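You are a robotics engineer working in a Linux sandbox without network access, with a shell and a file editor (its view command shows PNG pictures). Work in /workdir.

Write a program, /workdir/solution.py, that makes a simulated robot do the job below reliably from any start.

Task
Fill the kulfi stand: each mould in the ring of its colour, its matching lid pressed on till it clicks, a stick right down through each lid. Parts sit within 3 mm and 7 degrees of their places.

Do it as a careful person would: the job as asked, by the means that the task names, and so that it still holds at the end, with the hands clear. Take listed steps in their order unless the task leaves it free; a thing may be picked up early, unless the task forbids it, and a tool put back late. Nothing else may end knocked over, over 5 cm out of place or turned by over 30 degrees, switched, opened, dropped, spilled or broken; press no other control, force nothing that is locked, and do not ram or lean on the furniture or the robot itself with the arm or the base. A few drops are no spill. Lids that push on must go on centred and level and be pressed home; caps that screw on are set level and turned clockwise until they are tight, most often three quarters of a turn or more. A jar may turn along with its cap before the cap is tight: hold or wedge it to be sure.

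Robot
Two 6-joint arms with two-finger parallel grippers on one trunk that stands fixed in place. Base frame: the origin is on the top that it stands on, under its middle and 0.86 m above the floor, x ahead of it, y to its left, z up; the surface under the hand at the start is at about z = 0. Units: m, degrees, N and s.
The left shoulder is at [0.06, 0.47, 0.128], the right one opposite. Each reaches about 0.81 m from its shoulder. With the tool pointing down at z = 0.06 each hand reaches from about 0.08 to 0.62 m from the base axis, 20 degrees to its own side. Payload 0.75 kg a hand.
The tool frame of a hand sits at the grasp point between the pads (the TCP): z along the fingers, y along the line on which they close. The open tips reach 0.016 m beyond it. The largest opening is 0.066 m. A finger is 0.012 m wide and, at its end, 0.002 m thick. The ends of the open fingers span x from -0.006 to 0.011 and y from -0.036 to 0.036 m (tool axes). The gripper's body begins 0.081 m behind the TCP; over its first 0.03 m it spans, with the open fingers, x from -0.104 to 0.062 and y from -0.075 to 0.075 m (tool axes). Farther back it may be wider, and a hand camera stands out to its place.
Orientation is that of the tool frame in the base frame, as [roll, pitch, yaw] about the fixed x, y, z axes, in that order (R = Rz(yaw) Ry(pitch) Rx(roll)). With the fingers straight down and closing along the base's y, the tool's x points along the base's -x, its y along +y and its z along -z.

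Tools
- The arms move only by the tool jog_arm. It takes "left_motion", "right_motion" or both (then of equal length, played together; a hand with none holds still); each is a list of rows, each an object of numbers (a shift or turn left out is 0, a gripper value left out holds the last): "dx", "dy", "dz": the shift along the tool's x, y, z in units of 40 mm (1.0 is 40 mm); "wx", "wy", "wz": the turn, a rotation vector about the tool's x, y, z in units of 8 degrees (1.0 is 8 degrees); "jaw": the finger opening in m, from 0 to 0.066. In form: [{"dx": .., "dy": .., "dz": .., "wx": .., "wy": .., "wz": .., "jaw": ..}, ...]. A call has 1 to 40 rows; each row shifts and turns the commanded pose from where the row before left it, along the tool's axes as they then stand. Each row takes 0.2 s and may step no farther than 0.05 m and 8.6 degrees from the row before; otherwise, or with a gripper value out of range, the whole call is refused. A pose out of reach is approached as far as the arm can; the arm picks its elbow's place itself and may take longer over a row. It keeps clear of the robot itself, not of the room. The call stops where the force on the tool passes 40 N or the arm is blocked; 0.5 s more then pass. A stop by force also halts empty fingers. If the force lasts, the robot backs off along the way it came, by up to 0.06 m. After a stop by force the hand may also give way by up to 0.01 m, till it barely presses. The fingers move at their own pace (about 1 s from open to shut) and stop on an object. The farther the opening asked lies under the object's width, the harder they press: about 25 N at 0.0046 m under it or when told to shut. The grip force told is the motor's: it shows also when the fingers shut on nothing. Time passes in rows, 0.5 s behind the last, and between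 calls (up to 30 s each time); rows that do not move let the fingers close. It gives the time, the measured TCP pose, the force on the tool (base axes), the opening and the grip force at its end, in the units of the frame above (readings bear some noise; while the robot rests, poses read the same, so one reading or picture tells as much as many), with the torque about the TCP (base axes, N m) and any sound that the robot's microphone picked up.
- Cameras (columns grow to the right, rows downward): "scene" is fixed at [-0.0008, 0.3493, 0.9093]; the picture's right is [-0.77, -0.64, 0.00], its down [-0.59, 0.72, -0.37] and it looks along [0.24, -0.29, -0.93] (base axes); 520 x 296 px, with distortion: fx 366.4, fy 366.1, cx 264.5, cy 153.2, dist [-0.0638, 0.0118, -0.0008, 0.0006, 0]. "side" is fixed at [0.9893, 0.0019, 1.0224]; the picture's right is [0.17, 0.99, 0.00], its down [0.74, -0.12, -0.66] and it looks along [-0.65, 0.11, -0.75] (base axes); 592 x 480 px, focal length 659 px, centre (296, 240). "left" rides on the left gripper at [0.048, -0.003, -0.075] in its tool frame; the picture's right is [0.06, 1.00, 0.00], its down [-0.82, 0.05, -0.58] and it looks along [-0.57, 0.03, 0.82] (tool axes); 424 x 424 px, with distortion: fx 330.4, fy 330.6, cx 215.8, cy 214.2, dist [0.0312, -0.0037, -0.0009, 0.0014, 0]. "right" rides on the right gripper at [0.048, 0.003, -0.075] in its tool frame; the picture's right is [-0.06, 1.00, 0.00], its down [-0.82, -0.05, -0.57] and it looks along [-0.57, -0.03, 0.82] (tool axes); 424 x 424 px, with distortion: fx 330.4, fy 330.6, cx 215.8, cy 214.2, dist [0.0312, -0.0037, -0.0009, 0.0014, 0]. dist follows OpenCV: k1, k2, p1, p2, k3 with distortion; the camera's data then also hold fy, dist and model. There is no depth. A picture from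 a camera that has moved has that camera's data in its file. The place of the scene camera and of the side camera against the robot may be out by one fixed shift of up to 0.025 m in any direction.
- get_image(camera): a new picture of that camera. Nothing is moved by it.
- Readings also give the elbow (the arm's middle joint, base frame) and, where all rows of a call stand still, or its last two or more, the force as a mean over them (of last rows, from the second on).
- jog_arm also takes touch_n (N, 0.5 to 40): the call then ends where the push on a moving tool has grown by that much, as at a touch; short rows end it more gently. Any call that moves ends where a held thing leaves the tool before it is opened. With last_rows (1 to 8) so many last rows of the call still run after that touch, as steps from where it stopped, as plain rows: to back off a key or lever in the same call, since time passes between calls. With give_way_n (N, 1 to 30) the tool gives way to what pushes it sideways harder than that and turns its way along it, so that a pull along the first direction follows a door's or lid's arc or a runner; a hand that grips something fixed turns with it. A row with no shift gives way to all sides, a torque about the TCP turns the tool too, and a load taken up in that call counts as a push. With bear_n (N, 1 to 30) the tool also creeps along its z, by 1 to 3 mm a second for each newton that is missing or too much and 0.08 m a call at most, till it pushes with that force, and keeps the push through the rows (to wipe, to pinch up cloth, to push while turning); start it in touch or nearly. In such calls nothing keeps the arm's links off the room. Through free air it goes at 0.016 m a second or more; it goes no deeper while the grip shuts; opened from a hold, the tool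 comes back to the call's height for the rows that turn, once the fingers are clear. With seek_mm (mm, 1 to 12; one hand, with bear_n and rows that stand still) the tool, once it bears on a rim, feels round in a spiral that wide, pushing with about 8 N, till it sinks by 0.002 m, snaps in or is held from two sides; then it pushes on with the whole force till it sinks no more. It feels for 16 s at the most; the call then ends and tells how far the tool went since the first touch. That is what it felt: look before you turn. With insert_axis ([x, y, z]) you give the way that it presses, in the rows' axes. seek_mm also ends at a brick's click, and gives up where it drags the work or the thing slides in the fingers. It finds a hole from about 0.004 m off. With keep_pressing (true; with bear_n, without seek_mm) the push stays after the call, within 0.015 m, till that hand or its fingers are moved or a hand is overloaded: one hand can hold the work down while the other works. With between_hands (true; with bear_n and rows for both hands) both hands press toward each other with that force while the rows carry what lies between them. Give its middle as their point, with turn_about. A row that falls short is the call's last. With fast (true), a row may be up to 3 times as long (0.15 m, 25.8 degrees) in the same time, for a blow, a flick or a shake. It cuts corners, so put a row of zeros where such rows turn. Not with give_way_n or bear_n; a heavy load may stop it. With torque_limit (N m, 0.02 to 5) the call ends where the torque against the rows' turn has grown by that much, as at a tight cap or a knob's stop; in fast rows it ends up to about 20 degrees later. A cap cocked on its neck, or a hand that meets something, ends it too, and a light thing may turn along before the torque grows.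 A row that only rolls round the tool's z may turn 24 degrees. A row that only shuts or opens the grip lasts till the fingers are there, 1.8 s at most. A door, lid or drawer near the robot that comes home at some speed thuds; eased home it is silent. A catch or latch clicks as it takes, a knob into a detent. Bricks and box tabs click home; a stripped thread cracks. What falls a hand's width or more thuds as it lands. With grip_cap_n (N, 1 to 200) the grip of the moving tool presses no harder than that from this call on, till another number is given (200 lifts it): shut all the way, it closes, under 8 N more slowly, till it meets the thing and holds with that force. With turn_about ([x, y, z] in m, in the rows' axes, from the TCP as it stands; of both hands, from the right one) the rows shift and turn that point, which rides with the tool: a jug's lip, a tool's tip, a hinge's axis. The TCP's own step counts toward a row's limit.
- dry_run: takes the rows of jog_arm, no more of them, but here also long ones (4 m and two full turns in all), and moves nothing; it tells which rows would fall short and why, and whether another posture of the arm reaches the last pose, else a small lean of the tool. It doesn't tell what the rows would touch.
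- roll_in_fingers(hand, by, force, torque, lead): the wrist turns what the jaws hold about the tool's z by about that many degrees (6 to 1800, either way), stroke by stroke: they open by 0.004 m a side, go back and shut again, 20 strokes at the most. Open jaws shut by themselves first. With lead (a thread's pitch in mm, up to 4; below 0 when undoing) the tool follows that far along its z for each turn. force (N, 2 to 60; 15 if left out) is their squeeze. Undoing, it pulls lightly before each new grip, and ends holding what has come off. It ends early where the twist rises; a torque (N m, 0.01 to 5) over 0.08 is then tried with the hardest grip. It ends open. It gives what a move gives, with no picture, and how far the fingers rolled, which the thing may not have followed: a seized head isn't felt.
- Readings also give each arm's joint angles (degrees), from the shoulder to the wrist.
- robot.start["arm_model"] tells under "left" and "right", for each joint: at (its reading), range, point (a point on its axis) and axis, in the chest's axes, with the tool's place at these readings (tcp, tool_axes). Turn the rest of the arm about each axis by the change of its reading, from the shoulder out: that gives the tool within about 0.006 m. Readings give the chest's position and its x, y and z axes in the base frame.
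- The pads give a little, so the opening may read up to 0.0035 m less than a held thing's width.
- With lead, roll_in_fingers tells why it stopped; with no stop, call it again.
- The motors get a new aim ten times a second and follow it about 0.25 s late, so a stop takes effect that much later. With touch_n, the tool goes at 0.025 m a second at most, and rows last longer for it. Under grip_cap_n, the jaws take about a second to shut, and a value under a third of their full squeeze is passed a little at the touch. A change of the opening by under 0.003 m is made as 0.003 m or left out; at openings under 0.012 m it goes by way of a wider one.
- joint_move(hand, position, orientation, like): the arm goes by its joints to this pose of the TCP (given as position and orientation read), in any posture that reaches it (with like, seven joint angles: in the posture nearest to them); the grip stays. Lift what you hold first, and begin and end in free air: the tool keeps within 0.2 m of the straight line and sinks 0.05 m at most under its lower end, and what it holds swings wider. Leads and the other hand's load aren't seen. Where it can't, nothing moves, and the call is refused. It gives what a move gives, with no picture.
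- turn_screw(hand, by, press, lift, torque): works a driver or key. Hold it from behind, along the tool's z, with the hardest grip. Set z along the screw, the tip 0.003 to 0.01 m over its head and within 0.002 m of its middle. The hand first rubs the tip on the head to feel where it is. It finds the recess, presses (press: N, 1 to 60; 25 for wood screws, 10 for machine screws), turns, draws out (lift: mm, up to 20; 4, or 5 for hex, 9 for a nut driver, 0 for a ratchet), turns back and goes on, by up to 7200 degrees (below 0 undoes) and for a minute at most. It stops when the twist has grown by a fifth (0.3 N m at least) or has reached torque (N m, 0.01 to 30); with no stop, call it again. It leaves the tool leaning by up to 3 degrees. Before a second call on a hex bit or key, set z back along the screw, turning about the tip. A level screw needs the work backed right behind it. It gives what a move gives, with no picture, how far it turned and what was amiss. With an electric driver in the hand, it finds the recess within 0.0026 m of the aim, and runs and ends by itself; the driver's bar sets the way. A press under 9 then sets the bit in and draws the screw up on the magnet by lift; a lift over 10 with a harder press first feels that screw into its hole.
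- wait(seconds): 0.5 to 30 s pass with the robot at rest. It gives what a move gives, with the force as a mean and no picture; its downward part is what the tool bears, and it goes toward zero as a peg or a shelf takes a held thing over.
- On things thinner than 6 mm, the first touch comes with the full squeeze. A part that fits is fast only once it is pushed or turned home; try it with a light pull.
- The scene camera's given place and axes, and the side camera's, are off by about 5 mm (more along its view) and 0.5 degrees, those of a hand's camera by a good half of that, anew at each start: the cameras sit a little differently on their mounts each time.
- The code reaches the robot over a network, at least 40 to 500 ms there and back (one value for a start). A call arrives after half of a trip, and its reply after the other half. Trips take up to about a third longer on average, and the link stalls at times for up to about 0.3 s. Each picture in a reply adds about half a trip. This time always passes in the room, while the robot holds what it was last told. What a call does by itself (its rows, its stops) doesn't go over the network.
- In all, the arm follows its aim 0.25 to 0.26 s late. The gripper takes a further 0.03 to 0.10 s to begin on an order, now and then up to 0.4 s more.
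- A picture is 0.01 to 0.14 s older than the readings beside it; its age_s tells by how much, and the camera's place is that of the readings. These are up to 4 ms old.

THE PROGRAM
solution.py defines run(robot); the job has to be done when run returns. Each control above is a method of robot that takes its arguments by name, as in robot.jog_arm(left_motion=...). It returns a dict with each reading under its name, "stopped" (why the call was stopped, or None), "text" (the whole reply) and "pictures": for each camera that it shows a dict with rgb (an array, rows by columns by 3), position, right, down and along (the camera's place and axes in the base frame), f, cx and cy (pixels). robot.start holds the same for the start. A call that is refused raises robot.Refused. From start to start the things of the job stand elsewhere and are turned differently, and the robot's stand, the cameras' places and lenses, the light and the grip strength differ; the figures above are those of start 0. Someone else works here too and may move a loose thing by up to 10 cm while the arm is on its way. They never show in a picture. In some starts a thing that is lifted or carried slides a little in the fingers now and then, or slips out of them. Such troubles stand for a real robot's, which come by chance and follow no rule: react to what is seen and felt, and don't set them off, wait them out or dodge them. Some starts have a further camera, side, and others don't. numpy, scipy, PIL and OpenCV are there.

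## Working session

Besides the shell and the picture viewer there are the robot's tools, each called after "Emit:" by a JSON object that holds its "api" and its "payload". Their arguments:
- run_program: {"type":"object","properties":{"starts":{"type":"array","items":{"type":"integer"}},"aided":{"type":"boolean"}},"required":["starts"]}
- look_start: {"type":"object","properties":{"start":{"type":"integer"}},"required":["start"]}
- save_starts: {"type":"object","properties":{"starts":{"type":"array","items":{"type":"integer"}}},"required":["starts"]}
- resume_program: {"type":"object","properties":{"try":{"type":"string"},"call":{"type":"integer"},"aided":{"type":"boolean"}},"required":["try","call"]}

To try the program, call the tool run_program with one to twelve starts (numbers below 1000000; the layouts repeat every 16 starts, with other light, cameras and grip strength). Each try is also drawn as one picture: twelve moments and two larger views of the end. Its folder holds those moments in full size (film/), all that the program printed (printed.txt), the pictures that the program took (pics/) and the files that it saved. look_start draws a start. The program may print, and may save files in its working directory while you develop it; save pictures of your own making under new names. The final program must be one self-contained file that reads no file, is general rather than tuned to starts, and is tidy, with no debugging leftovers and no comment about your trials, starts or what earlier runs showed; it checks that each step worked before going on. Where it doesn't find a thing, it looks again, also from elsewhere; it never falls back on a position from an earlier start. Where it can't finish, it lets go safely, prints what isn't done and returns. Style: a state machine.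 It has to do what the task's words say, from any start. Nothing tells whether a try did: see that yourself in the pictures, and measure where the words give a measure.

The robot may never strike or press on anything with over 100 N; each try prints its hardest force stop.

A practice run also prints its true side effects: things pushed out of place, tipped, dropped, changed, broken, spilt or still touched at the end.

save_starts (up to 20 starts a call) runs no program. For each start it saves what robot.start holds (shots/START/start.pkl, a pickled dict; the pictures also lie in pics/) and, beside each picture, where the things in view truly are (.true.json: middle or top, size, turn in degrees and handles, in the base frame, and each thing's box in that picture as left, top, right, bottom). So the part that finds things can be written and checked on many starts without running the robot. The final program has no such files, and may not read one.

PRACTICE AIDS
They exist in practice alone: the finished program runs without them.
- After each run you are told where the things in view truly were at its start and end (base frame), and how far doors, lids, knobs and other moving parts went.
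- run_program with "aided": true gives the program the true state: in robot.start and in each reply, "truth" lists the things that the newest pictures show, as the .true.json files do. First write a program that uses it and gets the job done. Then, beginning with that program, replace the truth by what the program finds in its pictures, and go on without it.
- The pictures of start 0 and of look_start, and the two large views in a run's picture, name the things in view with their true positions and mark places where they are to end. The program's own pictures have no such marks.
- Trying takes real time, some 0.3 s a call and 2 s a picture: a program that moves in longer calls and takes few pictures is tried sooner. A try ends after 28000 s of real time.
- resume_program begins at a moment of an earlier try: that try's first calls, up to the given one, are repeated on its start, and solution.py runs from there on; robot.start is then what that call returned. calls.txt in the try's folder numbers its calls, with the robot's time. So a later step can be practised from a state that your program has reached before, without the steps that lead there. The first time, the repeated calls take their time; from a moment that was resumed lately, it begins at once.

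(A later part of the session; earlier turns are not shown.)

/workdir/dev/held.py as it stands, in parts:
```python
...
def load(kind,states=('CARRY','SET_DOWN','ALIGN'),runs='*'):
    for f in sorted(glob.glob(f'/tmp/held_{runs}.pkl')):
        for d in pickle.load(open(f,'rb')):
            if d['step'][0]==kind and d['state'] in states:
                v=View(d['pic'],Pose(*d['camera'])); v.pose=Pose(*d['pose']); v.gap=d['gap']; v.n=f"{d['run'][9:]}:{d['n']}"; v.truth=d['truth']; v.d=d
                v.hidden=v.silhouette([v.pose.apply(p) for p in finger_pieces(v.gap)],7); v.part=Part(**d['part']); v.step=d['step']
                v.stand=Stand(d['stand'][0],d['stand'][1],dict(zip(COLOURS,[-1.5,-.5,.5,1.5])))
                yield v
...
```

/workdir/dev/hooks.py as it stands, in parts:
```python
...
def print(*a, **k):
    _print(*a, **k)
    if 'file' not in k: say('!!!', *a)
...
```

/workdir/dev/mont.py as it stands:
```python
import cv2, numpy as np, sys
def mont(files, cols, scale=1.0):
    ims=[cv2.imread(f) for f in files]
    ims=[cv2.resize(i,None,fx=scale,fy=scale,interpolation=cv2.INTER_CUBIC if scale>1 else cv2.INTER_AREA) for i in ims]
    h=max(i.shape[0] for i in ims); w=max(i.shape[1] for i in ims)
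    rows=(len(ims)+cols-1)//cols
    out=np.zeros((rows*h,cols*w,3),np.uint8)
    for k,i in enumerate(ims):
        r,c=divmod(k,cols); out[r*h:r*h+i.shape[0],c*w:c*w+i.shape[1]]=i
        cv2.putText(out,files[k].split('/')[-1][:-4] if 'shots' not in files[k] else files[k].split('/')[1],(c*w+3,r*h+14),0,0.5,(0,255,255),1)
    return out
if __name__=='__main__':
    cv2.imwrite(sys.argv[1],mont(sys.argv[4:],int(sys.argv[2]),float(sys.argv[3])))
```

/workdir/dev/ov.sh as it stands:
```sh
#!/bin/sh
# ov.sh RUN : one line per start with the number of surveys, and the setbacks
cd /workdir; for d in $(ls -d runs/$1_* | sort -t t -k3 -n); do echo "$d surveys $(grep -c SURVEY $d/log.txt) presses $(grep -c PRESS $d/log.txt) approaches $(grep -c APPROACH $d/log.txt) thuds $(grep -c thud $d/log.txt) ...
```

Emit:
{"api": "run_program", "payload": {"starts": [18,19,21,22,24,25,26,27,29,30], "aided": true}}

```text
start 18: the program ran to its end; ended at 676 s after 343 calls; force stops 0; side effects: none; picture: runs/018_start18/film.png
truly, at the start (base frame, m): red kulfi mould middle [0.22, 0.155, 0.046], turned -90.0 degrees; kulfi stick middle [0.236, -0.024, 0.062], turned -90.0 degrees; yellow kulfi mould middle [0.18, 0.388, 0.046], turned 50.0 degrees; kulfi stick middle [0.296, -0.024, 0.062], turned -90.0 degrees; green kulfi mould middle [0.138, 0.058, 0.018], turned -66.0 degrees; kulfi stick middle [0.356, -0.024, 0.062], turned -90.0 degrees; blue kulfi mould middle [0.179, 0.234, 0.046], turned 127.0 degrees; kulfi stick middle [0.416, -0.024, 0.062], turned -90.0 degrees; red mould lid middle [0.355, 0.415, 0.02], turned -90.0 degrees; yellow mould lid middle [0.467, 0.111, 0.02], turned 76.0 degrees; green mould lid middle [0.265, 0.415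, 0.02], turned -90.0 degrees; blue mould lid middle [0.461, 0.334, 0.02], turned -113.0 degrees; spice box lid middle [0.3, -0.53, 0.072], turned -90.0 degrees; round spice box middle [0.3, -0.53, 0.028], turned -90.0 degrees; peanut meal bowl middle [0.2, -0.34, 0.019], turned -90.0 degrees; coconut scraper crank middle [0.46, -0.177, 0.11], turned to 0.0 degrees (shut 0.0, open 360.0)
truly, at the end (base frame, m): red kulfi mould middle [0.32, 0.302, 0.055], turned -57.0 degrees; kulfi stick middle [0.319, 0.097, 0.08], turned -73.0 degrees; yellow kulfi mould middle [0.319, 0.233, 0.055], turned -152.0 degrees; kulfi stick middle [0.32, 0.165, 0.08], turned -72.0 degrees; green kulfi mould middle [0.32, 0.165, 0.055], turned 155.0 degrees; kulfi stick middle [0.319, 0.234, 0.08], turned -55.0 degrees; blue kulfi mould middle [0.319, 0.098, 0.055], turned 136.0 degrees; kulfi stick middle [0.32, 0.302, 0.08], turned -120.0 degrees; red mould lid middle [0.32, 0.302, 0.095], turned -116.0 degrees; yellow mould lid middle [0.319, 0.233, 0.095], turned 177.0 degrees; green mould lid middle [0.32, 0.165, 0.095], turned -153.0 degrees; blue mould lid middle [0.319, 0.098, 0.095], turned 44.0 degrees; spice box lid middle [0.3, -0.53, 0.072], turned -90.0 degrees; kulfi stand middle [0.32, 0.2, 0.032], turned -90.0 degrees; grey parts board middle [0.325, 0.2, 0.024], turned -90.0 degrees; round spice box middle [0.3, -0.53, 0.028], turned -90.0 degrees
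truly, parts that move: coconut scraper crank turns from 0 (shut) to 360 (open) degrees: 0 at the start, 0 to 0 on the way, 0 at the end; lime press lever turns from 0 (shut) to 100 (open) degrees: 100 at the start, 100 to 100 on the way, 100 at the end; coffee mill crank turns from 0 (shut) to 360 (open) degrees: 0 at the start, 0 to 0 on the way, 0 at the end
The stand is filled.

start 19: the program ran to its end; ended at 703 s after 397 calls; force stops 0; side effects: none; picture: runs/018_start19/film.png
truly, at the start (base frame, m): red kulfi mould middle [0.209, 0.131, 0.046], turned -54.0 degrees; kulfi stick middle [0.236, -0.024, 0.062], turned -90.0 degrees; yellow kulfi mould middle [0.126, 0.294, 0.019], turned 60.0 degrees; kulfi stick middle [0.296, -0.024, 0.062], turned -90.0 degrees; green kulfi mould middle [0.177, 0.008, 0.046], turned 102.0 degrees; kulfi stick middle [0.356, -0.024, 0.062], turned -90.0 degrees; blue kulfi mould middle [0.138, 0.222, 0.019], turned 91.0 degrees; kulfi stick middle [0.416, -0.025, 0.062], turned -90.0 degrees; red mould lid middle [0.375, 0.424, 0.02], turned 70.0 degrees; yellow mould lid middle [0.438, 0.041, 0.02], turned -117.0 degrees; green mould lid middle [0.265, 0.415, 0.02], turned -90.0 degrees; blue mould lid middle [0.461, 0.327, 0.02], turned 70.0 degrees; spice box lid middle [0.3, -0.53, 0.072], turned -90.0 degrees; round spice box middle [0.3, -0.53, 0.028], turned -90.0 degrees; kulfi stand middle [0.32, 0.2, 0.032], turned -90.0 degrees; peanut meal bowl middle [0.2, -0.34, 0.019], turned -90.0 degrees
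truly, at the end (base frame, m): red kulfi mould middle [0.32, 0.302, 0.055], turned -23.0 degrees; kulfi stick middle [0.319, 0.098, 0.08], turned -76.0 degrees; yellow kulfi mould middle [0.319, 0.233, 0.055], turned -150.0 degrees; kulfi stick middle [0.319, 0.166, 0.08], turned -74.0 degrees; green kulfi mould middle [0.319, 0.166, 0.055], turned 116.0 degrees; kulfi stick middle [0.319, 0.234, 0.08], turned -71.0 degrees; blue kulfi mould middle [0.319, 0.097, 0.055], turned -80.0 degrees; kulfi stick middle [0.32, 0.302, 0.08], turned -124.0 degrees; red mould lid middle [0.32, 0.302, 0.095], turned 54.0 degrees; yellow mould lid middle [0.319, 0.233, 0.095], turned -124.0 degrees; green mould lid middle [0.319, 0.166, 0.095], turned -119.0 degrees; blue mould lid middle [0.319, 0.097, 0.095], turned -115.0 degrees; spice box lid middle [0.3, -0.53, 0.072], turned -90.0 degrees; kulfi stand middle [0.32, 0.2, 0.032], turned -90.0 degrees; grey parts board middle [0.325, 0.2, 0.024], turned -90.0 degrees; round spice box middle [0.3, -0.53, 0.028], turned -90.0 degrees
truly, parts that move: lime press lever turns from 0 (shut) to 100 (open) degrees: 100 at the start, 100 to 100 on the way, 100 at the end; coffee mill crank turns from 0 (shut) to 360 (open) degrees: 0 at the start, 0 to 0 on the way, 0 at the end; third top prep drawer slides from 0 (shut) to 290 (open) mm: 0 at the start, 0 to 0 on the way, 0 at the end; coconut scraper crank turns from 0 (shut) to 360 (open) degrees: 0 at the start, 0 to 0 on the way, 0 at the end
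set_down: the green lid does not go down
enter: the blue lid has turned in the fingers
enter: the stick has been pushed aside
The stand is filled.

start 21: the program ran to its end; ended at 970 s after 466 calls; force stops 0; side effects: none; picture: runs/018_start21/film.png
truly, at the start (base frame, m): red kulfi mould middle [0.192, 0.152, 0.046], turned -113.0 degrees; kulfi stick middle [0.236, -0.024, 0.062], turned -90.0 degrees; yellow kulfi mould middle [0.186, 0.325, 0.046], turned 116.0 degrees; kulfi stick middle [0.296, -0.024, 0.062], turned -90.0 degrees; green kulfi mould middle [0.223, 0.044, 0.046], turned 21.0 degrees; kulfi stick middle [0.356, -0.024, 0.062], turned -90.0 degrees; blue kulfi mould middle [0.195, 0.229, 0.046], turned 163.0 degrees; kulfi stick middle [0.416, -0.025, 0.062], turned -90.0 degrees; red mould lid middle [0.355, 0.415, 0.02], turned -90.0 degrees; yellow mould lid middle [0.464, 0.114, 0.02], turned -132.0 degrees; green mould lid middle [0.265, 0.415, 0.02], turned -90.0 degrees; blue mould lid middle [0.491, 0.288, 0.016], turned -3.0 degrees; grey parts board middle [0.325, 0.2, 0.024], turned -90.0 degrees; coconut scraper crank middle [0.46, -0.177, 0.11], turned to 0.0 degrees (shut 0.0, open 360.0); kulfi stand middle [0.32, 0.2, 0.032], turned -90.0 degrees; coffee mill crank middle [0.58, 0.04, 0.114], turned to 0.0 degrees (shut 0.0, open 360.0)
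truly, at the end (base frame, m): red kulfi mould middle [0.32, 0.302, 0.055], turned -76.0 degrees; kulfi stick middle [0.32, 0.097, 0.08], turned -72.0 degrees; yellow kulfi mould middle [0.32, 0.235, 0.055], turned 111.0 degrees; kulfi stick middle [0.319, 0.166, 0.08], turned -71.0 degrees; green kulfi mould middle [0.32, 0.166, 0.055], turned 15.0 degrees; kulfi stick middle [0.32, 0.234, 0.08], turned -58.0 degrees; blue kulfi mould middle [0.32, 0.098, 0.055], turned 161.0 degrees; kulfi stick middle [0.32, 0.302, 0.08], turned -123.0 degrees; red mould lid middle [0.32, 0.302, 0.095], turned -110.0 degrees; yellow mould lid middle [0.32, 0.235, 0.095], turned -47.0 degrees; green mould lid middle [0.32, 0.166, 0.095], turned -155.0 degrees; blue mould lid middle [0.32, 0.098, 0.095], turned 162.0 degrees; spice box lid middle [0.3, -0.53, 0.072], turned -90.0 degrees; kulfi stand middle [0.32, 0.2, 0.032], turned -90.0 degrees; grey parts board middle [0.325, 0.2, 0.024], turned -90.0 degrees; round spice box middle [0.3, -0.53, 0.028], turned -90.0 degrees
truly, parts that move: coconut scraper crank turns from 0 (shut) to 360 (open) degrees: 0 at the start, 0 to 0 on the way, 0 at the end; coffee mill crank turns from 0 (shut) to 360 (open) degrees: 0 at the start, 0 to 0 on the way, 0 at the end; lime press lever turns from 0 (shut) to 100 (open) degrees: 100 at the start, 100 to 100 on the way, 100 at the end
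grip: the blue lid is no longer there
Not done: the mould at the blue ring, the lid at the blue ring, the stick at the blue ring

start 22: the program ran to its end; ended at 645 s after 347 calls; force stops 0; side effects: none; picture: runs/018_start22/film.png
truly, at the start (base frame, m): red kulfi mould middle [0.22, 0.155, 0.046], turned -90.0 degrees; kulfi stick middle [0.236, -0.024, 0.062], turned -90.0 degrees; yellow kulfi mould middle [0.138, 0.287, 0.018], turned -89.0 degrees; kulfi stick middle [0.296, -0.024, 0.062], turned -90.0 degrees; green kulfi mould middle [0.226, 0.043, 0.046], turned 21.0 degrees; kulfi stick middle [0.356, -0.024, 0.062], turned -90.0 degrees; blue kulfi mould middle [0.236, 0.243, 0.046], turned -90.0 degrees; kulfi stick middle [0.416, -0.024, 0.062], turned -90.0 degrees; red mould lid middle [0.355, 0.415, 0.02], turned -90.0 degrees; yellow mould lid middle [0.487, 0.085, 0.017], turned -102.0 degrees; green mould lid middle [0.265, 0.415, 0.02], turned -90.0 degrees; blue mould lid middle [0.422, 0.299, 0.02], turned 101.0 degrees; spice box lid middle [0.3, -0.53, 0.072], turned -90.0 degrees; round spice box middle [0.3, -0.53, 0.028], turned -90.0 degrees; lime press lever middle [0.655, 0.38, 0.307], turned to 100.0 degrees (shut 0.0, open 100.0); peanut meal bowl middle [0.2, -0.34, 0.019], turned -90.0 degrees
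truly, at the end (base frame, m): red kulfi mould middle [0.321, 0.301, 0.055], turned -55.0 degrees; kulfi stick middle [0.32, 0.097, 0.08], turned -87.0 degrees; yellow kulfi mould middle [0.32, 0.233, 0.055], turned 106.0 degrees; kulfi stick middle [0.321, 0.166, 0.08], turned -76.0 degrees; green kulfi mould middle [0.321, 0.166, 0.055], turned 36.0 degrees; kulfi stick middle [0.32, 0.233, 0.08], turned -58.0 degrees; blue kulfi mould middle [0.32, 0.098, 0.055], turned -104.0 degrees; kulfi stick middle [0.321, 0.301, 0.08], turned -117.0 degrees; red mould lid middle [0.321, 0.301, 0.095], turned -118.0 degrees; yellow mould lid middle [0.32, 0.233, 0.095], turned 11.0 degrees; green mould lid middle [0.321, 0.166, 0.095], turned -116.0 degrees; blue mould lid middle [0.32, 0.098, 0.095], turned 134.0 degrees; spice box lid middle [0.3, -0.53, 0.072], turned -90.0 degrees; kulfi stand middle [0.32, 0.2, 0.032], turned -90.0 degrees; grey parts board middle [0.325, 0.2, 0.024], turned -90.0 degrees; round spice box middle [0.3, -0.53, 0.028], turned -90.0 degrees
truly, parts that move: lime press lever turns from 0 (shut) to 100 (open) degrees: 100 at the start, 100 to 100 on the way, 100 at the end; coffee mill crank turns from 0 (shut) to 360 (open) degrees: 0 at the start, 0 to 0 on the way, 0 at the end; coconut scraper crank turns from 0 (shut) to 360 (open) degrees: 0 at the start, 0 to 0 on the way, 0 at the end
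The stand is filled.

start 24: the program ran to its end; ended at 1194 s after 511 calls; force stops 0; side effects: none; picture: runs/018_start24/film.png
truly, at the start (base frame, m): red kulfi mould middle [0.191, 0.151, 0.046], turned 57.0 degrees; kulfi stick middle [0.236, -0.024, 0.062], turned -90.0 degrees; yellow kulfi mould middle [0.115, 0.339, 0.019], turned -22.0 degrees; kulfi stick middle [0.296, -0.024, 0.062], turned -90.0 degrees; green kulfi mould middle [0.203, 0.079, 0.046], turned 76.0 degrees; kulfi stick middle [0.356, -0.024, 0.062], turned -90.0 degrees; blue kulfi mould middle [0.13, 0.248, 0.018], turned -93.0 degrees; kulfi stick middle [0.416, -0.025, 0.062], turned -90.0 degrees; red mould lid middle [0.352, 0.39, 0.02], turned 92.0 degrees; yellow mould lid middle [0.464, 0.075, 0.02], turned -42.0 degrees; green mould lid middle [0.265, 0.415, 0.02], turned -90.0 degrees; blue mould lid middle [0.445, 0.368, 0.02], turned 101.0 degrees; spice box lid middle [0.3, -0.53, 0.072], turned -90.0 degrees; round spice box middle [0.3, -0.53, 0.028], turned -90.0 degrees; rolling pin middle [0.35, 0.535, 0.019], turned -90.0 degrees; lime press lever middle [0.655, 0.38, 0.307], turned to 100.0 degrees (shut 0.0, open 100.0)
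truly, at the end (base frame, m): red kulfi mould middle [0.32, 0.301, 0.055], turned 101.0 degrees; kulfi stick middle [0.321, 0.097, 0.08], turned -81.0 degrees; yellow kulfi mould middle [0.319, 0.234, 0.055], turned -27.0 degrees; kulfi stick middle [0.32, 0.165, 0.08], turned -70.0 degrees; green kulfi mould middle [0.32, 0.165, 0.055], turned 93.0 degrees; kulfi stick middle [0.319, 0.234, 0.08], turned -63.0 degrees; blue kulfi mould middle [0.32, 0.097, 0.055], turned 106.0 degrees; kulfi stick middle [0.32, 0.301, 0.08], turned -128.0 degrees; red mould lid middle [0.32, 0.301, 0.095], turned 72.0 degrees; yellow mould lid middle [0.319, 0.234, 0.095], turned 92.0 degrees; green mould lid middle [0.32, 0.165, 0.095], turned -109.0 degrees; blue mould lid middle [0.32, 0.097, 0.095], turned -102.0 degrees; spice box lid middle [0.3, -0.53, 0.072], turned -90.0 degrees; kulfi stand middle [0.32, 0.2, 0.032], turned -90.0 degrees; grey parts board middle [0.325, 0.2, 0.024], turned -90.0 degrees; round spice box middle [0.3, -0.53, 0.028], turned -90.0 degrees
truly, parts that move: lime press lever turns from 0 (shut) to 100 (open) degrees: 100 at the start, 100 to 100 on the way, 100 at the end; coffee mill crank turns from 0 (shut) to 360 (open) degrees: 0 at the start, 0 to 0 on the way, 0 at the end; coconut scraper crank turns from 0 (shut) to 360 (open) degrees: 0 at the start, 0 to 0 on the way, 0 at the end
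enter: the yellow mould has been pushed aside
enter: the yellow mould has been pushed aside
enter: the yellow mould has been pushed aside
enter: the yellow mould has been pushed aside
The stand is filled.

start 25: the program ran to its end; ended at 1032 s after 419 calls; force stops 0; side effects: none; picture: runs/018_start25/film.png
truly, at the start (base frame, m): red kulfi mould middle [0.135, 0.209, 0.019], turned -94.0 degrees; kulfi stick middle [0.236, 0.026, 0.062], turned -90.0 degrees; yellow kulfi mould middle [0.195, 0.359, 0.046], turned -122.0 degrees; kulfi stick middle [0.296, 0.026, 0.062], turned -90.0 degrees; green kulfi mould middle [0.217, 0.093, 0.046], turned 125.0 degrees; kulfi stick middle [0.356, 0.026, 0.062], turned -90.0 degrees; blue kulfi mould middle [0.18, 0.278, 0.046], turned -173.0 degrees; kulfi stick middle [0.416, 0.025, 0.062], turned -90.0 degrees; red mould lid middle [0.367, 0.45, 0.02], turned 178.0 degrees; yellow mould lid middle [0.432, 0.173, 0.02], turned 26.0 degrees; green mould lid middle [0.265, 0.465, 0.02], turned -90.0 degrees; blue mould lid middle [0.48, 0.318, 0.018], turned 119.0 degrees; spice box lid middle [0.3, -0.48, 0.072], turned -90.0 degrees; round spice box middle [0.3, -0.48, 0.028], turned -90.0 degrees; peanut meal bowl middle [0.2, -0.29, 0.019], turned -90.0 degrees; sev plate middle [0.675, -0.47, 0.009], turned -90.0 degrees
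truly, at the end (base frame, m): red kulfi mould middle [0.32, 0.351, 0.055], turned -19.0 degrees; kulfi stick middle [0.236, 0.026, 0.062], turned -90.0 degrees; yellow kulfi mould middle [0.321, 0.284, 0.055], turned -121.0 degrees; kulfi stick middle [0.32, 0.149, 0.08], turned -73.0 degrees; green kulfi mould middle [0.418, 0.237, 0.046], turned 152.0 degrees; kulfi stick middle [0.321, 0.284, 0.08], turned -76.0 degrees; blue kulfi mould middle [0.32, 0.149, 0.055], turned -168.0 degrees; kulfi stick middle [0.32, 0.351, 0.08], turned -44.0 degrees; red mould lid middle [0.32, 0.351, 0.095], turned 161.0 degrees; yellow mould lid middle [0.321, 0.284, 0.095], turned -162.0 degrees; green mould lid middle [0.265, 0.465, 0.02], turned -90.0 degrees; blue mould lid middle [0.32, 0.149, 0.095], turned 143.0 degrees; spice box lid middle [0.3, -0.48, 0.072], turned -90.0 degrees; kulfi stand middle [0.32, 0.25, 0.032], turned -90.0 degrees; grey parts board middle [0.325, 0.25, 0.024], turned -90.0 degrees; round spice box middle [0.3, -0.48, 0.028], turned -90.0 degrees
truly, parts that move: lime press lever turns from 0 (shut) to 100 (open) degrees: 100 at the start, 100 to 100 on the way, 100 at the end; coffee mill crank turns from 0 (shut) to 360 (open) degrees: 0 at the start, 0 to 0 on the way, 0 at the end; coconut scraper crank turns from 0 (shut) to 360 (open) degrees: 0 at the start, 0 to 0 on the way, 0 at the end
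grip: the yellow mould is no longer there
enter: the green mould does not go in
set_down: the blue lid does not go down
Not done: the mould at the green ring, the lid at the green ring, the stick at the green ring

start 26: the program ran to its end; ended at 933 s after 396 calls; force stops 0; side effects: none; picture: runs/018_start26/film.png
truly, at the start (base frame, m): red kulfi mould middle [0.184, 0.225, 0.046], turned 84.0 degrees; kulfi stick middle [0.236, 0.076, 0.062], turned -90.0 degrees; yellow kulfi mould middle [0.193, 0.44, 0.046], turned -180.0 degrees; kulfi stick middle [0.296, 0.076, 0.062], turned -90.0 degrees; green kulfi mould middle [0.223, 0.13, 0.046], turned -90.0 degrees; kulfi stick middle [0.356, 0.076, 0.062], turned -90.0 degrees; blue kulfi mould middle [0.187, 0.323, 0.046], turned -67.0 degrees; kulfi stick middle [0.416, 0.075, 0.062], turned -90.0 degrees; red mould lid middle [0.355, 0.515, 0.02], turned -90.0 degrees; yellow mould lid middle [0.441, 0.147, 0.02], turned 65.0 degrees; green mould lid middle [0.265, 0.515, 0.02], turned -90.0 degrees; blue mould lid middle [0.437, 0.469, 0.02], turned 36.0 degrees; spice box lid middle [0.3, -0.43, 0.072], turned -90.0 degrees; round spice box middle [0.3, -0.43, 0.028], turned -90.0 degrees; kulfi stand middle [0.32, 0.3, 0.032], turned -90.0 degrees; grey parts board middle [0.325, 0.3, 0.024], turned -90.0 degrees
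truly, at the end (base frame, m): red kulfi mould middle [0.321, 0.402, 0.055], turned 127.0 degrees; kulfi stick middle [0.236, 0.076, 0.062], turned -90.0 degrees; yellow kulfi mould middle [0.225, 0.307, 0.046], turned 98.0 degrees; kulfi stick middle [0.32, 0.198, 0.08], turned -68.0 degrees; green kulfi mould middle [0.32, 0.265, 0.055], turned -73.0 degrees; kulfi stick middle [0.32, 0.265, 0.08], turned -85.0 degrees; blue kulfi mould middle [0.32, 0.198, 0.055], turned -85.0 degrees; kulfi stick middle [0.321, 0.402, 0.08], turned -40.0 degrees; red mould lid middle [0.321, 0.402, 0.095], turned -107.0 degrees; yellow mould lid middle [0.441, 0.147, 0.02], turned 65.0 degrees; green mould lid middle [0.32, 0.265, 0.095], turned -160.0 degrees; blue mould lid middle [0.32, 0.198, 0.095], turned -154.0 degrees; spice box lid middle [0.3, -0.43, 0.072], turned -90.0 degrees; kulfi stand middle [0.32, 0.3, 0.032], turned -90.0 degrees; grey parts board middle [0.325, 0.3, 0.024], turned -90.0 degrees; round spice box middle [0.3, -0.43, 0.028], turned -90.0 degrees
truly, parts that move: lime press lever turns from 0 (shut) to 100 (open) degrees: 100 at the start, 100 to 100 on the way, 100 at the end; coffee mill crank turns from 0 (shut) to 360 (open) degrees: 0 at the start, 0 to 0 on the way, 0 at the end; coconut scraper crank turns from 0 (shut) to 360 (open) degrees: 0 at the start, 0 to 0 on the way, 0 at the end
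survey: the arm fell short
survey: the arm fell short
Not done: the mould at the blue ring, the mould at the yellow ring, the lid at the blue ring, the lid at the yellow ring, the stick at the blue ring, the stick at the yellow ring

start 27: the program ran to its end; ended at 621 s after 348 calls; force stops 0; side effects: none; picture: runs/018_start27/film.png
truly, at the start (base frame, m): red kulfi mould middle [0.216, 0.135, 0.046], turned -19.0 degrees; kulfi stick middle [0.236, -0.024, 0.062], turned -90.0 degrees; yellow kulfi mould middle [0.181, 0.324, 0.046], turned 107.0 degrees; kulfi stick middle [0.296, -0.024, 0.062], turned -90.0 degrees; green kulfi mould middle [0.235, 0.065, 0.046], turned 150.0 degrees; kulfi stick middle [0.356, -0.024, 0.062], turned -90.0 degrees; blue kulfi mould middle [0.241, 0.219, 0.046], turned 2.0 degrees; kulfi stick middle [0.416, -0.025, 0.062], turned -90.0 degrees; red mould lid middle [0.358, 0.45, 0.02], turned 174.0 degrees; yellow mould lid middle [0.479, 0.041, 0.019], turned -31.0 degrees; green mould lid middle [0.265, 0.415, 0.02], turned -90.0 degrees; blue mould lid middle [0.487, 0.381, 0.017], turned -88.0 degrees; coconut scraper crank middle [0.46, -0.177, 0.11], turned to 0.0 degrees (shut 0.0, open 360.0); coffee mill crank middle [0.58, 0.04, 0.114], turned to 0.0 degrees (shut 0.0, open 360.0); grey parts board middle [0.325, 0.2, 0.024], turned -90.0 degrees; coconut half middle [0.24, -0.24, 0.025], turned -90.0 degrees
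truly, at the end (base frame, m): red kulfi mould middle [0.321, 0.302, 0.055], turned 14.0 degrees; kulfi stick middle [0.321, 0.098, 0.08], turned -76.0 degrees; yellow kulfi mould middle [0.32, 0.234, 0.055], turned 94.0 degrees; kulfi stick middle [0.319, 0.166, 0.08], turned -66.0 degrees; green kulfi mould middle [0.32, 0.166, 0.055], turned 134.0 degrees; kulfi stick middle [0.32, 0.234, 0.08], turned -68.0 degrees; blue kulfi mould middle [0.321, 0.098, 0.055], turned -23.0 degrees; kulfi stick middle [0.321, 0.301, 0.08], turned -127.0 degrees; red mould lid middle [0.321, 0.302, 0.095], turned 144.0 degrees; yellow mould lid middle [0.32, 0.234, 0.095], turned 134.0 degrees; green mould lid middle [0.32, 0.166, 0.095], turned -115.0 degrees; blue mould lid middle [0.321, 0.098, 0.095], turned -39.0 degrees; spice box lid middle [0.3, -0.53, 0.072], turned -90.0 degrees; kulfi stand middle [0.32, 0.2, 0.032], turned -90.0 degrees; grey parts board middle [0.325, 0.2, 0.024], turned -90.0 degrees; round spice box middle [0.3, -0.53, 0.028], turned -90.0 degrees
truly, parts that move: coconut scraper crank turns from 0 (shut) to 360 (open) degrees: 0 at the start, 0 to 0 on the way, 0 at the end; coffee mill crank turns from 0 (shut) to 360 (open) degrees: 0 at the start, 0 to 0 on the way, 0 at the end; lime press lever turns from 0 (shut) to 100 (open) degrees: 100 at the start, 100 to 100 on the way, 100 at the end
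The stand is filled.

start 29: the program ran to its end; ended at 641 s after 349 calls; force stops 0; side effects: none; picture: runs/018_start29/film.png
truly, at the start (base frame, m): red kulfi mould middle [0.22, 0.155, 0.046], turned -90.0 degrees; kulfi stick middle [0.236, -0.024, 0.062], turned -90.0 degrees; yellow kulfi mould middle [0.183, 0.385, 0.046], turned 65.0 degrees; kulfi stick middle [0.296, -0.024, 0.062], turned -90.0 degrees; green kulfi mould middle [0.245, 0.026, 0.046], turned 2.0 degrees; kulfi stick middle [0.356, -0.024, 0.062], turned -90.0 degrees; blue kulfi mould middle [0.137, 0.272, 0.018], turned -94.0 degrees; kulfi stick middle [0.416, -0.024, 0.062], turned -90.0 degrees; red mould lid middle [0.36, 0.447, 0.02], turned -176.0 degrees; yellow mould lid middle [0.492, 0.13, 0.016], turned -116.0 degrees; green mould lid middle [0.265, 0.415, 0.02], turned -90.0 degrees; blue mould lid middle [0.453, 0.283, 0.02], turned -176.0 degrees; spice box lid middle [0.3, -0.53, 0.072], turned -90.0 degrees; round spice box middle [0.3, -0.53, 0.028], turned -90.0 degrees; peanut meal bowl middle [0.2, -0.34, 0.019], turned -90.0 degrees; coconut scraper crank middle [0.46, -0.177, 0.11], turned to 0.0 degrees (shut 0.0, open 360.0)
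truly, at the end (base frame, m): red kulfi mould middle [0.32, 0.301, 0.055], turned -58.0 degrees; kulfi stick middle [0.32, 0.097, 0.08], turned -83.0 degrees; yellow kulfi mould middle [0.319, 0.233, 0.055], turned -177.0 degrees; kulfi stick middle [0.321, 0.165, 0.08], turned -69.0 degrees; green kulfi mould middle [0.32, 0.165, 0.055], turned 22.0 degrees; kulfi stick middle [0.319, 0.233, 0.08], turned -57.0 degrees; blue kulfi mould middle [0.32, 0.098, 0.055], turned 89.0 degrees; kulfi stick middle [0.321, 0.301, 0.08], turned -127.0 degrees; red mould lid middle [0.32, 0.301, 0.095], turned 160.0 degrees; yellow mould lid middle [0.319, 0.233, 0.095], turned 17.0 degrees; green mould lid middle [0.32, 0.165, 0.095], turned -116.0 degrees; blue mould lid middle [0.32, 0.098, 0.095], turned -10.0 degrees; spice box lid middle [0.3, -0.53, 0.072], turned -90.0 degrees; kulfi stand middle [0.32, 0.2, 0.032], turned -90.0 degrees; grey parts board middle [0.325, 0.2, 0.024], turned -90.0 degrees; round spice box middle [0.3, -0.53, 0.028], turned -90.0 degrees
truly, parts that move: coconut scraper crank turns from 0 (shut) to 360 (open) degrees: 0 at the start, 0 to 0 on the way, 0 at the end; lime press lever turns from 0 (shut) to 100 (open) degrees: 100 at the start, 100 to 100 on the way, 100 at the end; coffee mill crank turns from 0 (shut) to 360 (open) degrees: 0 at the start, 0 to 0 on the way, 0 at the end
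The stand is filled.

start 30: the program ran to its end; ended at 652 s after 342 calls; force stops 0; side effects: none; picture: runs/018_start30/film.png
truly, at the start (base frame, m): red kulfi mould middle [0.178, 0.089, 0.046], turned 85.0 degrees; kulfi stick middle [0.236, -0.075, 0.062], turned -90.0 degrees; yellow kulfi mould middle [0.138, 0.281, 0.019], turned 87.0 degrees; kulfi stick middle [0.296, -0.074, 0.062], turned -90.0 degrees; green kulfi mould middle [0.22, 0.015, 0.046], turned -90.0 degrees; kulfi stick middle [0.356, -0.074, 0.062], turned -90.0 degrees; blue kulfi mould middle [0.237, 0.203, 0.046], turned 115.0 degrees; kulfi stick middle [0.416, -0.074, 0.062], turned -90.0 degrees; red mould lid middle [0.355, 0.365, 0.02], turned -90.0 degrees; yellow mould lid middle [0.479, 0.07, 0.019], turned -51.0 degrees; green mould lid middle [0.265, 0.365, 0.02], turned -90.0 degrees; blue mould lid middle [0.431, 0.335, 0.02], turned -161.0 degrees; coconut scraper crank middle [0.46, -0.227, 0.11], turned to 0.0 degrees (shut 0.0, open 360.0); coffee mill crank middle [0.58, -0.01, 0.114], turned to 0.0 degrees (shut 0.0, open 360.0); kulfi stand middle [0.32, 0.15, 0.032], turned -90.0 degrees; grey parts board middle [0.325, 0.15, 0.024], turned -90.0 degrees
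truly, at the end (base frame, m): red kulfi mould middle [0.32, 0.252, 0.055], turned 125.0 degrees; kulfi stick middle [0.32, 0.047, 0.08], turned -71.0 degrees; yellow kulfi mould middle [0.32, 0.183, 0.055], turned -123.0 degrees; kulfi stick middle [0.32, 0.115, 0.08], turned -76.0 degrees; green kulfi mould middle [0.321, 0.116, 0.055], turned -67.0 degrees; kulfi stick middle [0.32, 0.183, 0.08], turned 63.0 degrees; blue kulfi mould middle [0.32, 0.047, 0.055], turned 94.0 degrees; kulfi stick middle [0.32, 0.252, 0.08], turned -130.0 degrees; red mould lid middle [0.32, 0.252, 0.095], turned -97.0 degrees; yellow mould lid middle [0.32, 0.183, 0.095], turned 86.0 degrees; green mould lid middle [0.321, 0.116, 0.095], turned -124.0 degrees; blue mould lid middle [0.32, 0.047, 0.095], turned -44.0 degrees; kulfi stand middle [0.32, 0.15, 0.032], turned -90.0 degrees; spice box lid middle [0.3, -0.58, 0.072], turned -90.0 degrees; grey parts board middle [0.325, 0.15, 0.024], turned -90.0 degrees; round spice box middle [0.3, -0.58, 0.028], turned -90.0 degrees
truly, parts that move: coconut scraper crank turns from 0 (shut) to 360 (open) degrees: 0 at the start, 0 to 0 on the way, 0 at the end; coffee mill crank turns from 0 (shut) to 360 (open) degrees: 0 at the start, 0 to 0 on the way, 0 at the end; lime press lever turns from 0 (shut) to 100 (open) degrees: 100 at the start, 100 to 100 on the way, 100 at the end
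The stand is filled.
```

```bash
cd /workdir && dev/ov.sh 018 6; grep -E '^ *[0-9]+ +[0-9]+ +(APPROACH|SURVEY|seated|loose|!!!)' runs/018_start26/log.txt | cut -c1-170 | head -60
```

```text
runs/018_start18 surveys 2 presses 4 approaches 12 thuds 0
runs/018_start19 surveys 3 presses 4 approaches 13 thuds 0
187  326 !!! set_down: the green lid does not go down
222  390 !!! enter: the blue lid has turned in the fingers
362  626 !!! enter: the stick has been pushed aside
runs/018_start21 surveys 7 presses 4 approaches 14 thuds 0
248  440     still False [99.7  0.   0. ]
248  440 !!! grip: the blue lid is no longer there
466  970 !!! Not done: the mould at the blue ring, the lid at the blue ring, the stick at the blue ring
runs/018_start22 surveys 2 presses 4 approaches 12 thuds 0
runs/018_start24 surveys 7 presses 4 approaches 17 thuds 0
114  303     still False [82.2 58.2 34.3]
114  303 !!! enter: the yellow mould has been pushed aside
124  317     still False [82.  58.1 41.4]
124  317 !!! enter: the yellow mould has been pushed aside
132  329     still False [81.9 54.5 30.1]
132  329 !!! enter: the yellow mould has been pushed aside
runs/018_start25 surveys 7 presses 3 approaches 11 thuds 0
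 25   75     still False [100.   14.6  16. ]
 25   75 !!! grip: the yellow mould is no longer there
 89  216 !!! enter: the green mould does not go in
304  776 !!! set_down: the blue lid does not go down
419 1032 !!! Not done: the mould at the green ring, the lid at the green ring, the stick at the green ring
runs/018_start26 surveys 8 presses 3 approaches 16 thuds 0
127  307 !!! survey: the arm fell short
336  721 !!! survey: the arm fell short
396  933 !!! Not done: the mould at the blue ring, the mould at the yellow ring, the lid at the blue ring, the lid at the yellow ring, the stick at th
runs/018_start27 surveys 2 presses 4 approaches 12 thuds 0
runs/018_start29 surveys 2 presses 4 approaches 12 thuds 0
runs/018_start30 surveys 2 presses 4 approaches 12 thuds 0
  1    4 SURVEY None 0
 20   52   loose blue mould mid [183.2 320.7  46.9] ax [ 0.2 -0.1 57.3] | err [-0.   0.   0.9] tilt 0/0
 20   52   loose blue lid mid [434.6 464.5  21. ] ax [ 0.5 -0.9 57.3] | err [0.1 0.1 1. ] tilt 1/0
 20   52   loose green lid mid [263.2 512.2  21.2] ax [ 2.7  0.5 57.2] | err [0.3 0.3 1.2] tilt 3/0
 20   52   loose green mould mid [217.4 127.4  46.4] ax [ 0.1  0.2 57.3] | err [-0.1 -0.   0.4] tilt 0/0
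 20   52   loose yellow lid mid [435.7 142.3  20.3] ax [ 0.7 -0.5 57.3] | err [ 0.  -0.1  0.3] tilt 1/0
 20   52   loose yellow mould mid [190.2 437.9  47.4] ax [-0.2  0.5 57.3] | err [-0.   0.2  1.4] tilt 1/0
 20   52   loose red mould mid [179.2 222.7  46.8] ax [ 0.4  0.1 57.3] | err [-0.2 -0.   0.8] tilt 0/0
 20   52   loose red lid mid [352.9 511.3  21.3] ax [ 1.3 -0.  57.3] | err [-0.1  0.1  1.3] tilt 1/0
 20   52   loose stick mid [290.7  72.3  60.7] ax [-0.   0.1 57.3] | err [ 0.7 -0.4 -1.3] tilt 0/1
 20   52   loose stick mid [230.7  73.2  60.9] ax [-0.1  0.1 57.3] | err [ 0.7 -0.1 -1.1] tilt 0/1
 20   52   loose stick mid [411.6  68.8  60.1] ax [-0.   0.  57.3] | err [ 1.6 -1.9 -1.9] tilt 0/1
 20   52   loose stick mid [350.9  71.   60.1] ax [ 0.1  0.  57.3] | err [ 0.9 -1.2 -1.9] tilt 0/1
 20   52   seated  cpu 13.9
 20   52 APPROACH ('mould', 'red') 1
 42   95 APPROACH ('mould', 'yellow') 1
 45  106 APPROACH ('mould', 'yellow') 2
 47  117 APPROACH ('mould', 'green') 1
 69  151 APPROACH ('mould', 'blue') 1
 91  181 APPROACH ('mould', 'yellow') 3
 93  193 APPROACH ('mould', 'yellow') 4
 95  203 APPROACH ('mould', 'yellow') 5
 97  218 APPROACH ('mould', 'yellow') 6
101  243 APPROACH ('mould', 'yellow') 7
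117  279 SURVEY ('mould', 'yellow') 7
127  307 !!! survey: the arm fell short
130  311 SURVEY ('mould', 'yellow') 7
148  356   loose blue lid mid [434.4 464.3  21.8] ax [ 0.2 -0.4 57.3] | err [-0.1 -0.1  1.8] tilt 0/0
148  356   loose green lid mid [263.3 511.8  20.8] ax [-0.2 -0.9 57.3] | err [ 0.3 -0.2  0.8] tilt 1/0
148  356   loose yellow mould mid [221.4 304.2  47. ] ax [ 0.3  0.  57.3] | err [ 0.3 -0.2  1. ] tilt 0/0
148  356   loose yellow lid mid [435.7 142.4  20.2] ax [ 0.1  0.8 57.3] | err [0.1 0.  0.2] tilt 1/0
148  356   loose red lid mid [352.8 511.   21.1] ax [ 0.6 -1.1 57.3] | err [-0.1 -0.2  1.1] tilt 1/0
148  356   loose stick mid [350.7  71.   60.1] ax [ 0.   0.  57.3] | err [ 0.7 -1.2 -1.9] tilt 0/1
148  356   loose stick mid [290.4  71.5  60.3] ax [-0.1 -0.  57.3] | err [ 0.4 -1.2 -1.7] tilt 0/1
148  356   loose stick mid [230.5  72.5  60.7] ax [-0.2  0.1 57.3] | err [ 0.5 -0.8 -1.3] tilt 0/1
148  356   loose stick mid [411.2  69.4  60.6] ax [ 0.  -0.  57.3] | err [ 1.2 -1.3 -1.4] tilt 0/1
148  356   seated bm:1.1/+0.4/1 gm:0.6/+0.0/1 rm:0.2/+0.8/0 cpu 11.9
148  356 APPROACH ('lid', 'red') 1
178  410 APPROACH ('lid', 'green') 1
207  457 APPROACH ('lid', 'blue') 1
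239  516 APPROACH ('stick', 'red') 1
261  550 APPROACH ('stick', 'green') 1
285  589 APPROACH ('stick', 'blue') 1
307  622 SURVEY ('stick', 'blue') 1
326  670   loose blue lid mid [315.2 194.1  91.7] ax [-1.5  5.3 57. ] | err [ 0.1 -0.4 -3.3] tilt 6/0
326  670   loose yellow mould mid [221.4 304.2  46.6] ax [ 0.2  0.  57.3] | err [ 0.3 -0.2  0.6] tilt 0/0
326  670   loose yellow lid mid [435.9 141.9  19.8] ax [ 0.5 -1.3 57.3] | err [ 0.2 -0.5 -0.2] tilt 1/0
326  670   loose stick mid [230.8  72.7  60.7] ax [-0.1  0.1 57.3] | err [ 0.8 -0.6 -1.3] tilt 0/1
326  670   seated gm:0.6/+0.0/1 rm:0.2/+0.8/0 rl:0.9/+0.5/0 gl:1.1/-0.0/0 gs:1.4/-1.0/1 rs:1.4/+0.5/1 cpu 23.6
326  670 SURVEY ('stick', 'blue') 1
336  721 !!! survey: the arm fell short
339  725 SURVEY ('stick', 'blue') 1
357  770   loose yellow mould mid [221.5 304.1  46.9] ax [ 0.3  0.2 57.3] | err [ 0.4 -0.2  0.9] tilt 0/0
357  770   loose yellow lid mid [436.  142.2  19.8] ax [ 0.8  0.7 57.3] | err [ 0.3 -0.3 -0.2] tilt 1/0
357  770   loose stick mid [230.6  72.4  60.8] ax [-0.3  0.2 57.3] | err [ 0.6 -0.9 -1.2] tilt 0/1
357  770   seated gm:0.6/+0.0/1 rm:0.2/+0.8/0 rl:0.9/+0.5/0 gl:1.1/-0.0/0 gs:1.5/-0.8/1 rs:1.4/+0.6/1 cpu 20.7
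357  770 SURVEY ('stick', 'blue') 1
376  840   loose blue lid mid [315.5 194.1  90.9] ax [-1.4  7.5 56.8] | err [ 0.3 -0.4 -4.1] tilt 8/0
376  840   loose yellow mould mid [221.4 304.1  46.6] ax [ 0.1  0.1 57.3] | err [ 0.4 -0.3  0.6] tilt 0/0
376  840   loose yellow lid mid [435.6 142.2  20.4] ax [ 0.5 -1.2 57.3] | err [-0.  -0.3  0.4] tilt 1/0
```

```bash
cd /workdir && awk '$1>=42 && $1<=130' runs/018_start26/log.txt | awk '($1<=47)||($1>=91 && $1<=105)||($1>=124)' | cut -c1-260 | head -50; python3 - <<'E'
import pickle
log=pickle.load(open('/workdir/runs/018_start26/log.pkl','rb'))
for i in (44,46,92,127): print(i,log[i][0],{k:v for k,v in log[i][2].items() if k not in('truth','pictures') and not k.startswith(('right','chest'))})
E
```

```text
 42   95     fit red mould mid [317.1 398.9  55.3] ax [ 0.2  0.4 57.3] moved [0.2 0.4 0.3] seen 0.50 q 1.00 | err [0.2 0.4 0.3] tilt 0/0
 42   95 APPROACH ('mould', 'yellow') 1
 44  106      mv 42 [217.3 415.4 139.3] hd 141 ln 29 lead [ 3.3 -0.5  3.6] F [-3.   1.9 -0.1] gap 65.7 q [26, -14, 128, -8, 94, 169]
 45  106    # dry_run {'left hand would fall short': "row 4 (row 4: the arm would meet the robot's body; short by 0.005 m and 0.0 degrees; no clear posture reaches the last pose from here; it does with the tool turned by [-14.0, -2.0, 5.0] degrees about the ba
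 45  106 APPROACH ('mould', 'yellow') 2
 46  117      mv 39 [242.6 476.7 111.2] hd 36 ln -55 lead [2.7 0.3 2.2] F [-3.7 -1.1  0. ] gap 65.7 q [-18, 8, 122, 13, 103, 14]
 47  117    # dry_run {'left hand would fall short': "row 3, 4 (row 3: the arm would meet the robot's body; short by 0.007 m and 0.0 degrees; no clear posture reaches the last pose from here)"}
 47  117 APPROACH ('mould', 'green') 1
 91  181     fit blue mould mid [314.6 194.4  54.9] ax [-0.5  0.3 57.3] moved [-0.5 -0.1 -0.1] seen 0.50 q 1.00 | err [ 0.5 -0.1 -0.1] tilt 1/0
 91  181 APPROACH ('mould', 'yellow') 3
 92  193      mv 23 [237.2 457.5 128.7] hd 21 ln -40 lead [ 0.5 -0.  -1.2] F [-0.2  0.4  1.8] gap 66.1 q [-7, -4, 124, 8, 98, 12]
 93  193    # dry_run {'left hand would fall short': "row 4 (row 4: the arm would meet the robot's body; short by 0.004 m and 0.0 degrees; no clear posture reaches the last pose from here; it does with the tool turned by [4.0, 13.0, -7.0] degrees about the bas
 93  193 APPROACH ('mould', 'yellow') 4
 94  203      mv 18 [220.3 397.4 127.6] hd -54 ln -39 lead [-0.1 -0.2  3.5] F [ 1.6 -1.2 -0.1] gap 66.1 q [37, -5, 125, -12, 97, -15]
 95  203    # dry_run {'left hand would fall short': "row 3, 4 (row 3: the arm would meet the robot's body; short by 0.01 m and 0.0 degrees; no clear posture reaches the last pose from here)"}
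 95  203 APPROACH ('mould', 'yellow') 5
 96  218      mv 38 [233.9 455.4 131. ] hd -159 ln 40 lead [3.1 0.2 3.2] F [-1.9 -1.2 -1. ] gap 66.1 q [-6, -5, 124, 8, 99, -167]
 97  218    # dry_run {'left hand would fall short': "row 4 (row 4: the arm would meet the robot's body; short by 0.004 m and 0.0 degrees; no clear posture reaches the last pose from here; it does with the tool turned by [11.0, 4.0, -9.0] degrees about the bas
 97  218 APPROACH ('mould', 'yellow') 6
100  243      mv 82 [215.6 401.8 131.2] hd 126 ln 39 lead [ 1.8 -0.7  3.6] F [ 1.6 -0.4 -0.3] gap 66.1 q [36, -7, 126, -12, 98, 165]
101  243    # dry_run {'left hand would fall short': "row 3, 4 (row 3: the arm would meet the robot's body; short by 0.01 m and 0.0 degrees; no clear posture reaches the last pose from here)"}
101  243 APPROACH ('mould', 'yellow') 7
103  259      mv 41 [217.7 435.3 143.2] hd -9 ln -20 lead [ 0.8 -1.1  2.6] F [ 4.  -0.4  1.2] gap 66.1 q [11, -22, 131, -1, 90, 2]
104  259    # dry_run {'every row is in reach': ''}
105  259     still True [99.9 89.5  3.6]
105  259     fit yellow mould mid [190.5 438.   47.1] ax [-0.2  0.5 57.3] moved [ 0.2  0.1 -0.2] seen 1.00 q 0.88 | err [0.2 0.3 1.1] tilt 1/0
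105  259 TAKE ('mould', 'yellow') 7
124  301      mv 28 [115.6 569.9 242.3] hd -55 ln 1 lead [1.2 0.1 1.1] F [1.  1.2 1.5] gap 65.4 q [-63, -46, 124, 0, 102, -117]
126  306    # jog_arm {'left hand out of reach, approached as far as the arm can': "row 22 (row 22: the arm can't take that pose from this posture; short by 0.013 m and 1.0 degrees)"}
127  307    # jog_arm {'left hand out of reach, approached as far as the arm can': "row 1 (row 1: the arm can't take that pose from this posture; short by 0.012 m and 2.0 degrees)"}
127  307      mv 50 [106.4 539.  318.8] hd -62 ln -13 lead [294.5 -49.  -43.7] F [-0.2 -1.6 -3.8] gap 65.4 q [-60, -63, 116, 0, 101, -118]
127  307 !!! survey: the arm fell short
127  307 RECOVER ('mould', 'yellow') 7
128  308      mv 1 [106.5 539.6 319.9] hd -62 ln -13 lead [-0.2 -0.7  1.4] F [-0.2 -0.1 -2.6] gap 65.4 q 
129  309      mv 1 [106.5 539.6 319.9] hd -62 ln -13 lead [-0.2 -0.7  1.4] F [-0.4  0.2 -2.5] gap 65.4 q 
130  311      mv 9 [ 93.7 518.3 331.6] hd -64 ln -19 lead [-0.9 -2.3  0.4] F [1.2 0.1 0.1] gap 65.4 q [-59, -71, 115, 0, 101, -118]
130  311 SURVEY ('mould', 'yellow') 7
44 jog_arm {'stopped': None, 'clock': 106.5, 'left_position': [0.2221, 0.4195, 0.1382], 'left_orientation': [-178.2, 29.0, -38.4], 'left_ft_force': [-3.0, 1.9, -0.1], 'left_ft_torque': [-0.1, -0.07, 0.01], 'left_finger_gap': 0.0657, 'left_gripper_force': 0.1, 'left_joint angles': [26.2, -13.7, 0.0, 127.5, -7.6, 94.4, 168.6], 'left_elbow': [0.0479, 0.4759, 0.434], "left joints allow a turn about the tool's z of": [340.0, 0.0]}
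46 jog_arm {'stopped': None, 'clock': 116.7, 'left_position': [0.2415, 0.482, 0.1076], 'left_orientation': [178.5, -53.6, -143.6], 'left_ft_force': [-3.7, -1.1, 0.0], 'left_ft_torque': [0.07, -0.08, -0.04], 'left_finger_gap': 0.0657, 'left_gripper_force': 0.0, 'left_joint angles': [-18.1, 7.8, 0.0, 121.9, 13.4, 102.6, 13.9], 'left_elbow': [0.155, 0.501, 0.4171], "left joints allow a turn about the tool's z of": [180.0, -160.0]}
92 jog_arm {'stopped': None, 'clock': 192.7, 'left_position': [0.238, 0.4633, 0.1258], 'left_orientation': [179.2, -38.7, -159.0], 'left_ft_force': [-0.2, 0.4, 1.8], 'left_ft_torque': [-0.02, 0.11, 0.0], 'left_finger_gap': 0.0661, 'left_gripper_force': 0.1, 'left_joint angles': [-6.9, -4.1, 0.0, 124.1, 8.1, 97.9, 12.2], 'left_elbow': [0.0981, 0.4749, 0.432], "left joints allow a turn about the tool's z of": [180.0, -160.0]}
127 jog_arm {'stopped': None, 'clock': 307.3, 'left_position': [0.1026, 0.5439, 0.3193], 'left_orientation': [156.7, -11.9, 124.2], 'left_ft_force': [-0.2, -1.6, -3.8], 'left_ft_torque': [-0.1, 0.03, -0.02], 'left_finger_gap': 0.0654, 'left_gripper_force': 0.0, 'left_joint angles': [-60.0, -63.2, 0.0, 115.8, 0.0, 101.3, -118.3], 'left_elbow': [-0.0601, 0.261, 0.3169], 'left hand out of reach, approached as far as the arm can': "row 1 (row 1: the arm can't take that pose from this posture; short by 0.012 m and 2.0 degrees)", "left joints allow a turn about the tool's z of": [130.0, -360.0]}
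```

```bash
cd /workdir && ls runs/018_start26 | grep survey | sed -n 26,34p | tr '\n' ' '; python3 dev/mont.py /tmp/m.png 4 0.45 $(ls runs/018_start26/a3{09,10,11,12,13,14,15,16,17,18,19,20,21,22,23,24,25,26}_survey.jpg 2>/dev/null) runs/018_start24/a114_enter.jpg runs/018_start24/a111_enter.jpg runs/018_start25/a088_enter.jpg runs/018_start25/a086_enter.jpg 2>&1 | tail -1; ls runs/018_start25 | grep -E "^a0[89]"
```

```text
a324_survey.jpg a326_survey.jpg a341_survey.jpg a343_survey.jpg a345_survey.jpg a347_survey.jpg a349_survey.jpg a351_survey.jpg a353_survey.jpg 
a081_carry.jpg
a083_carry.jpg
a085_enter.jpg
a092_carry.jpg
a094_enter.jpg
```

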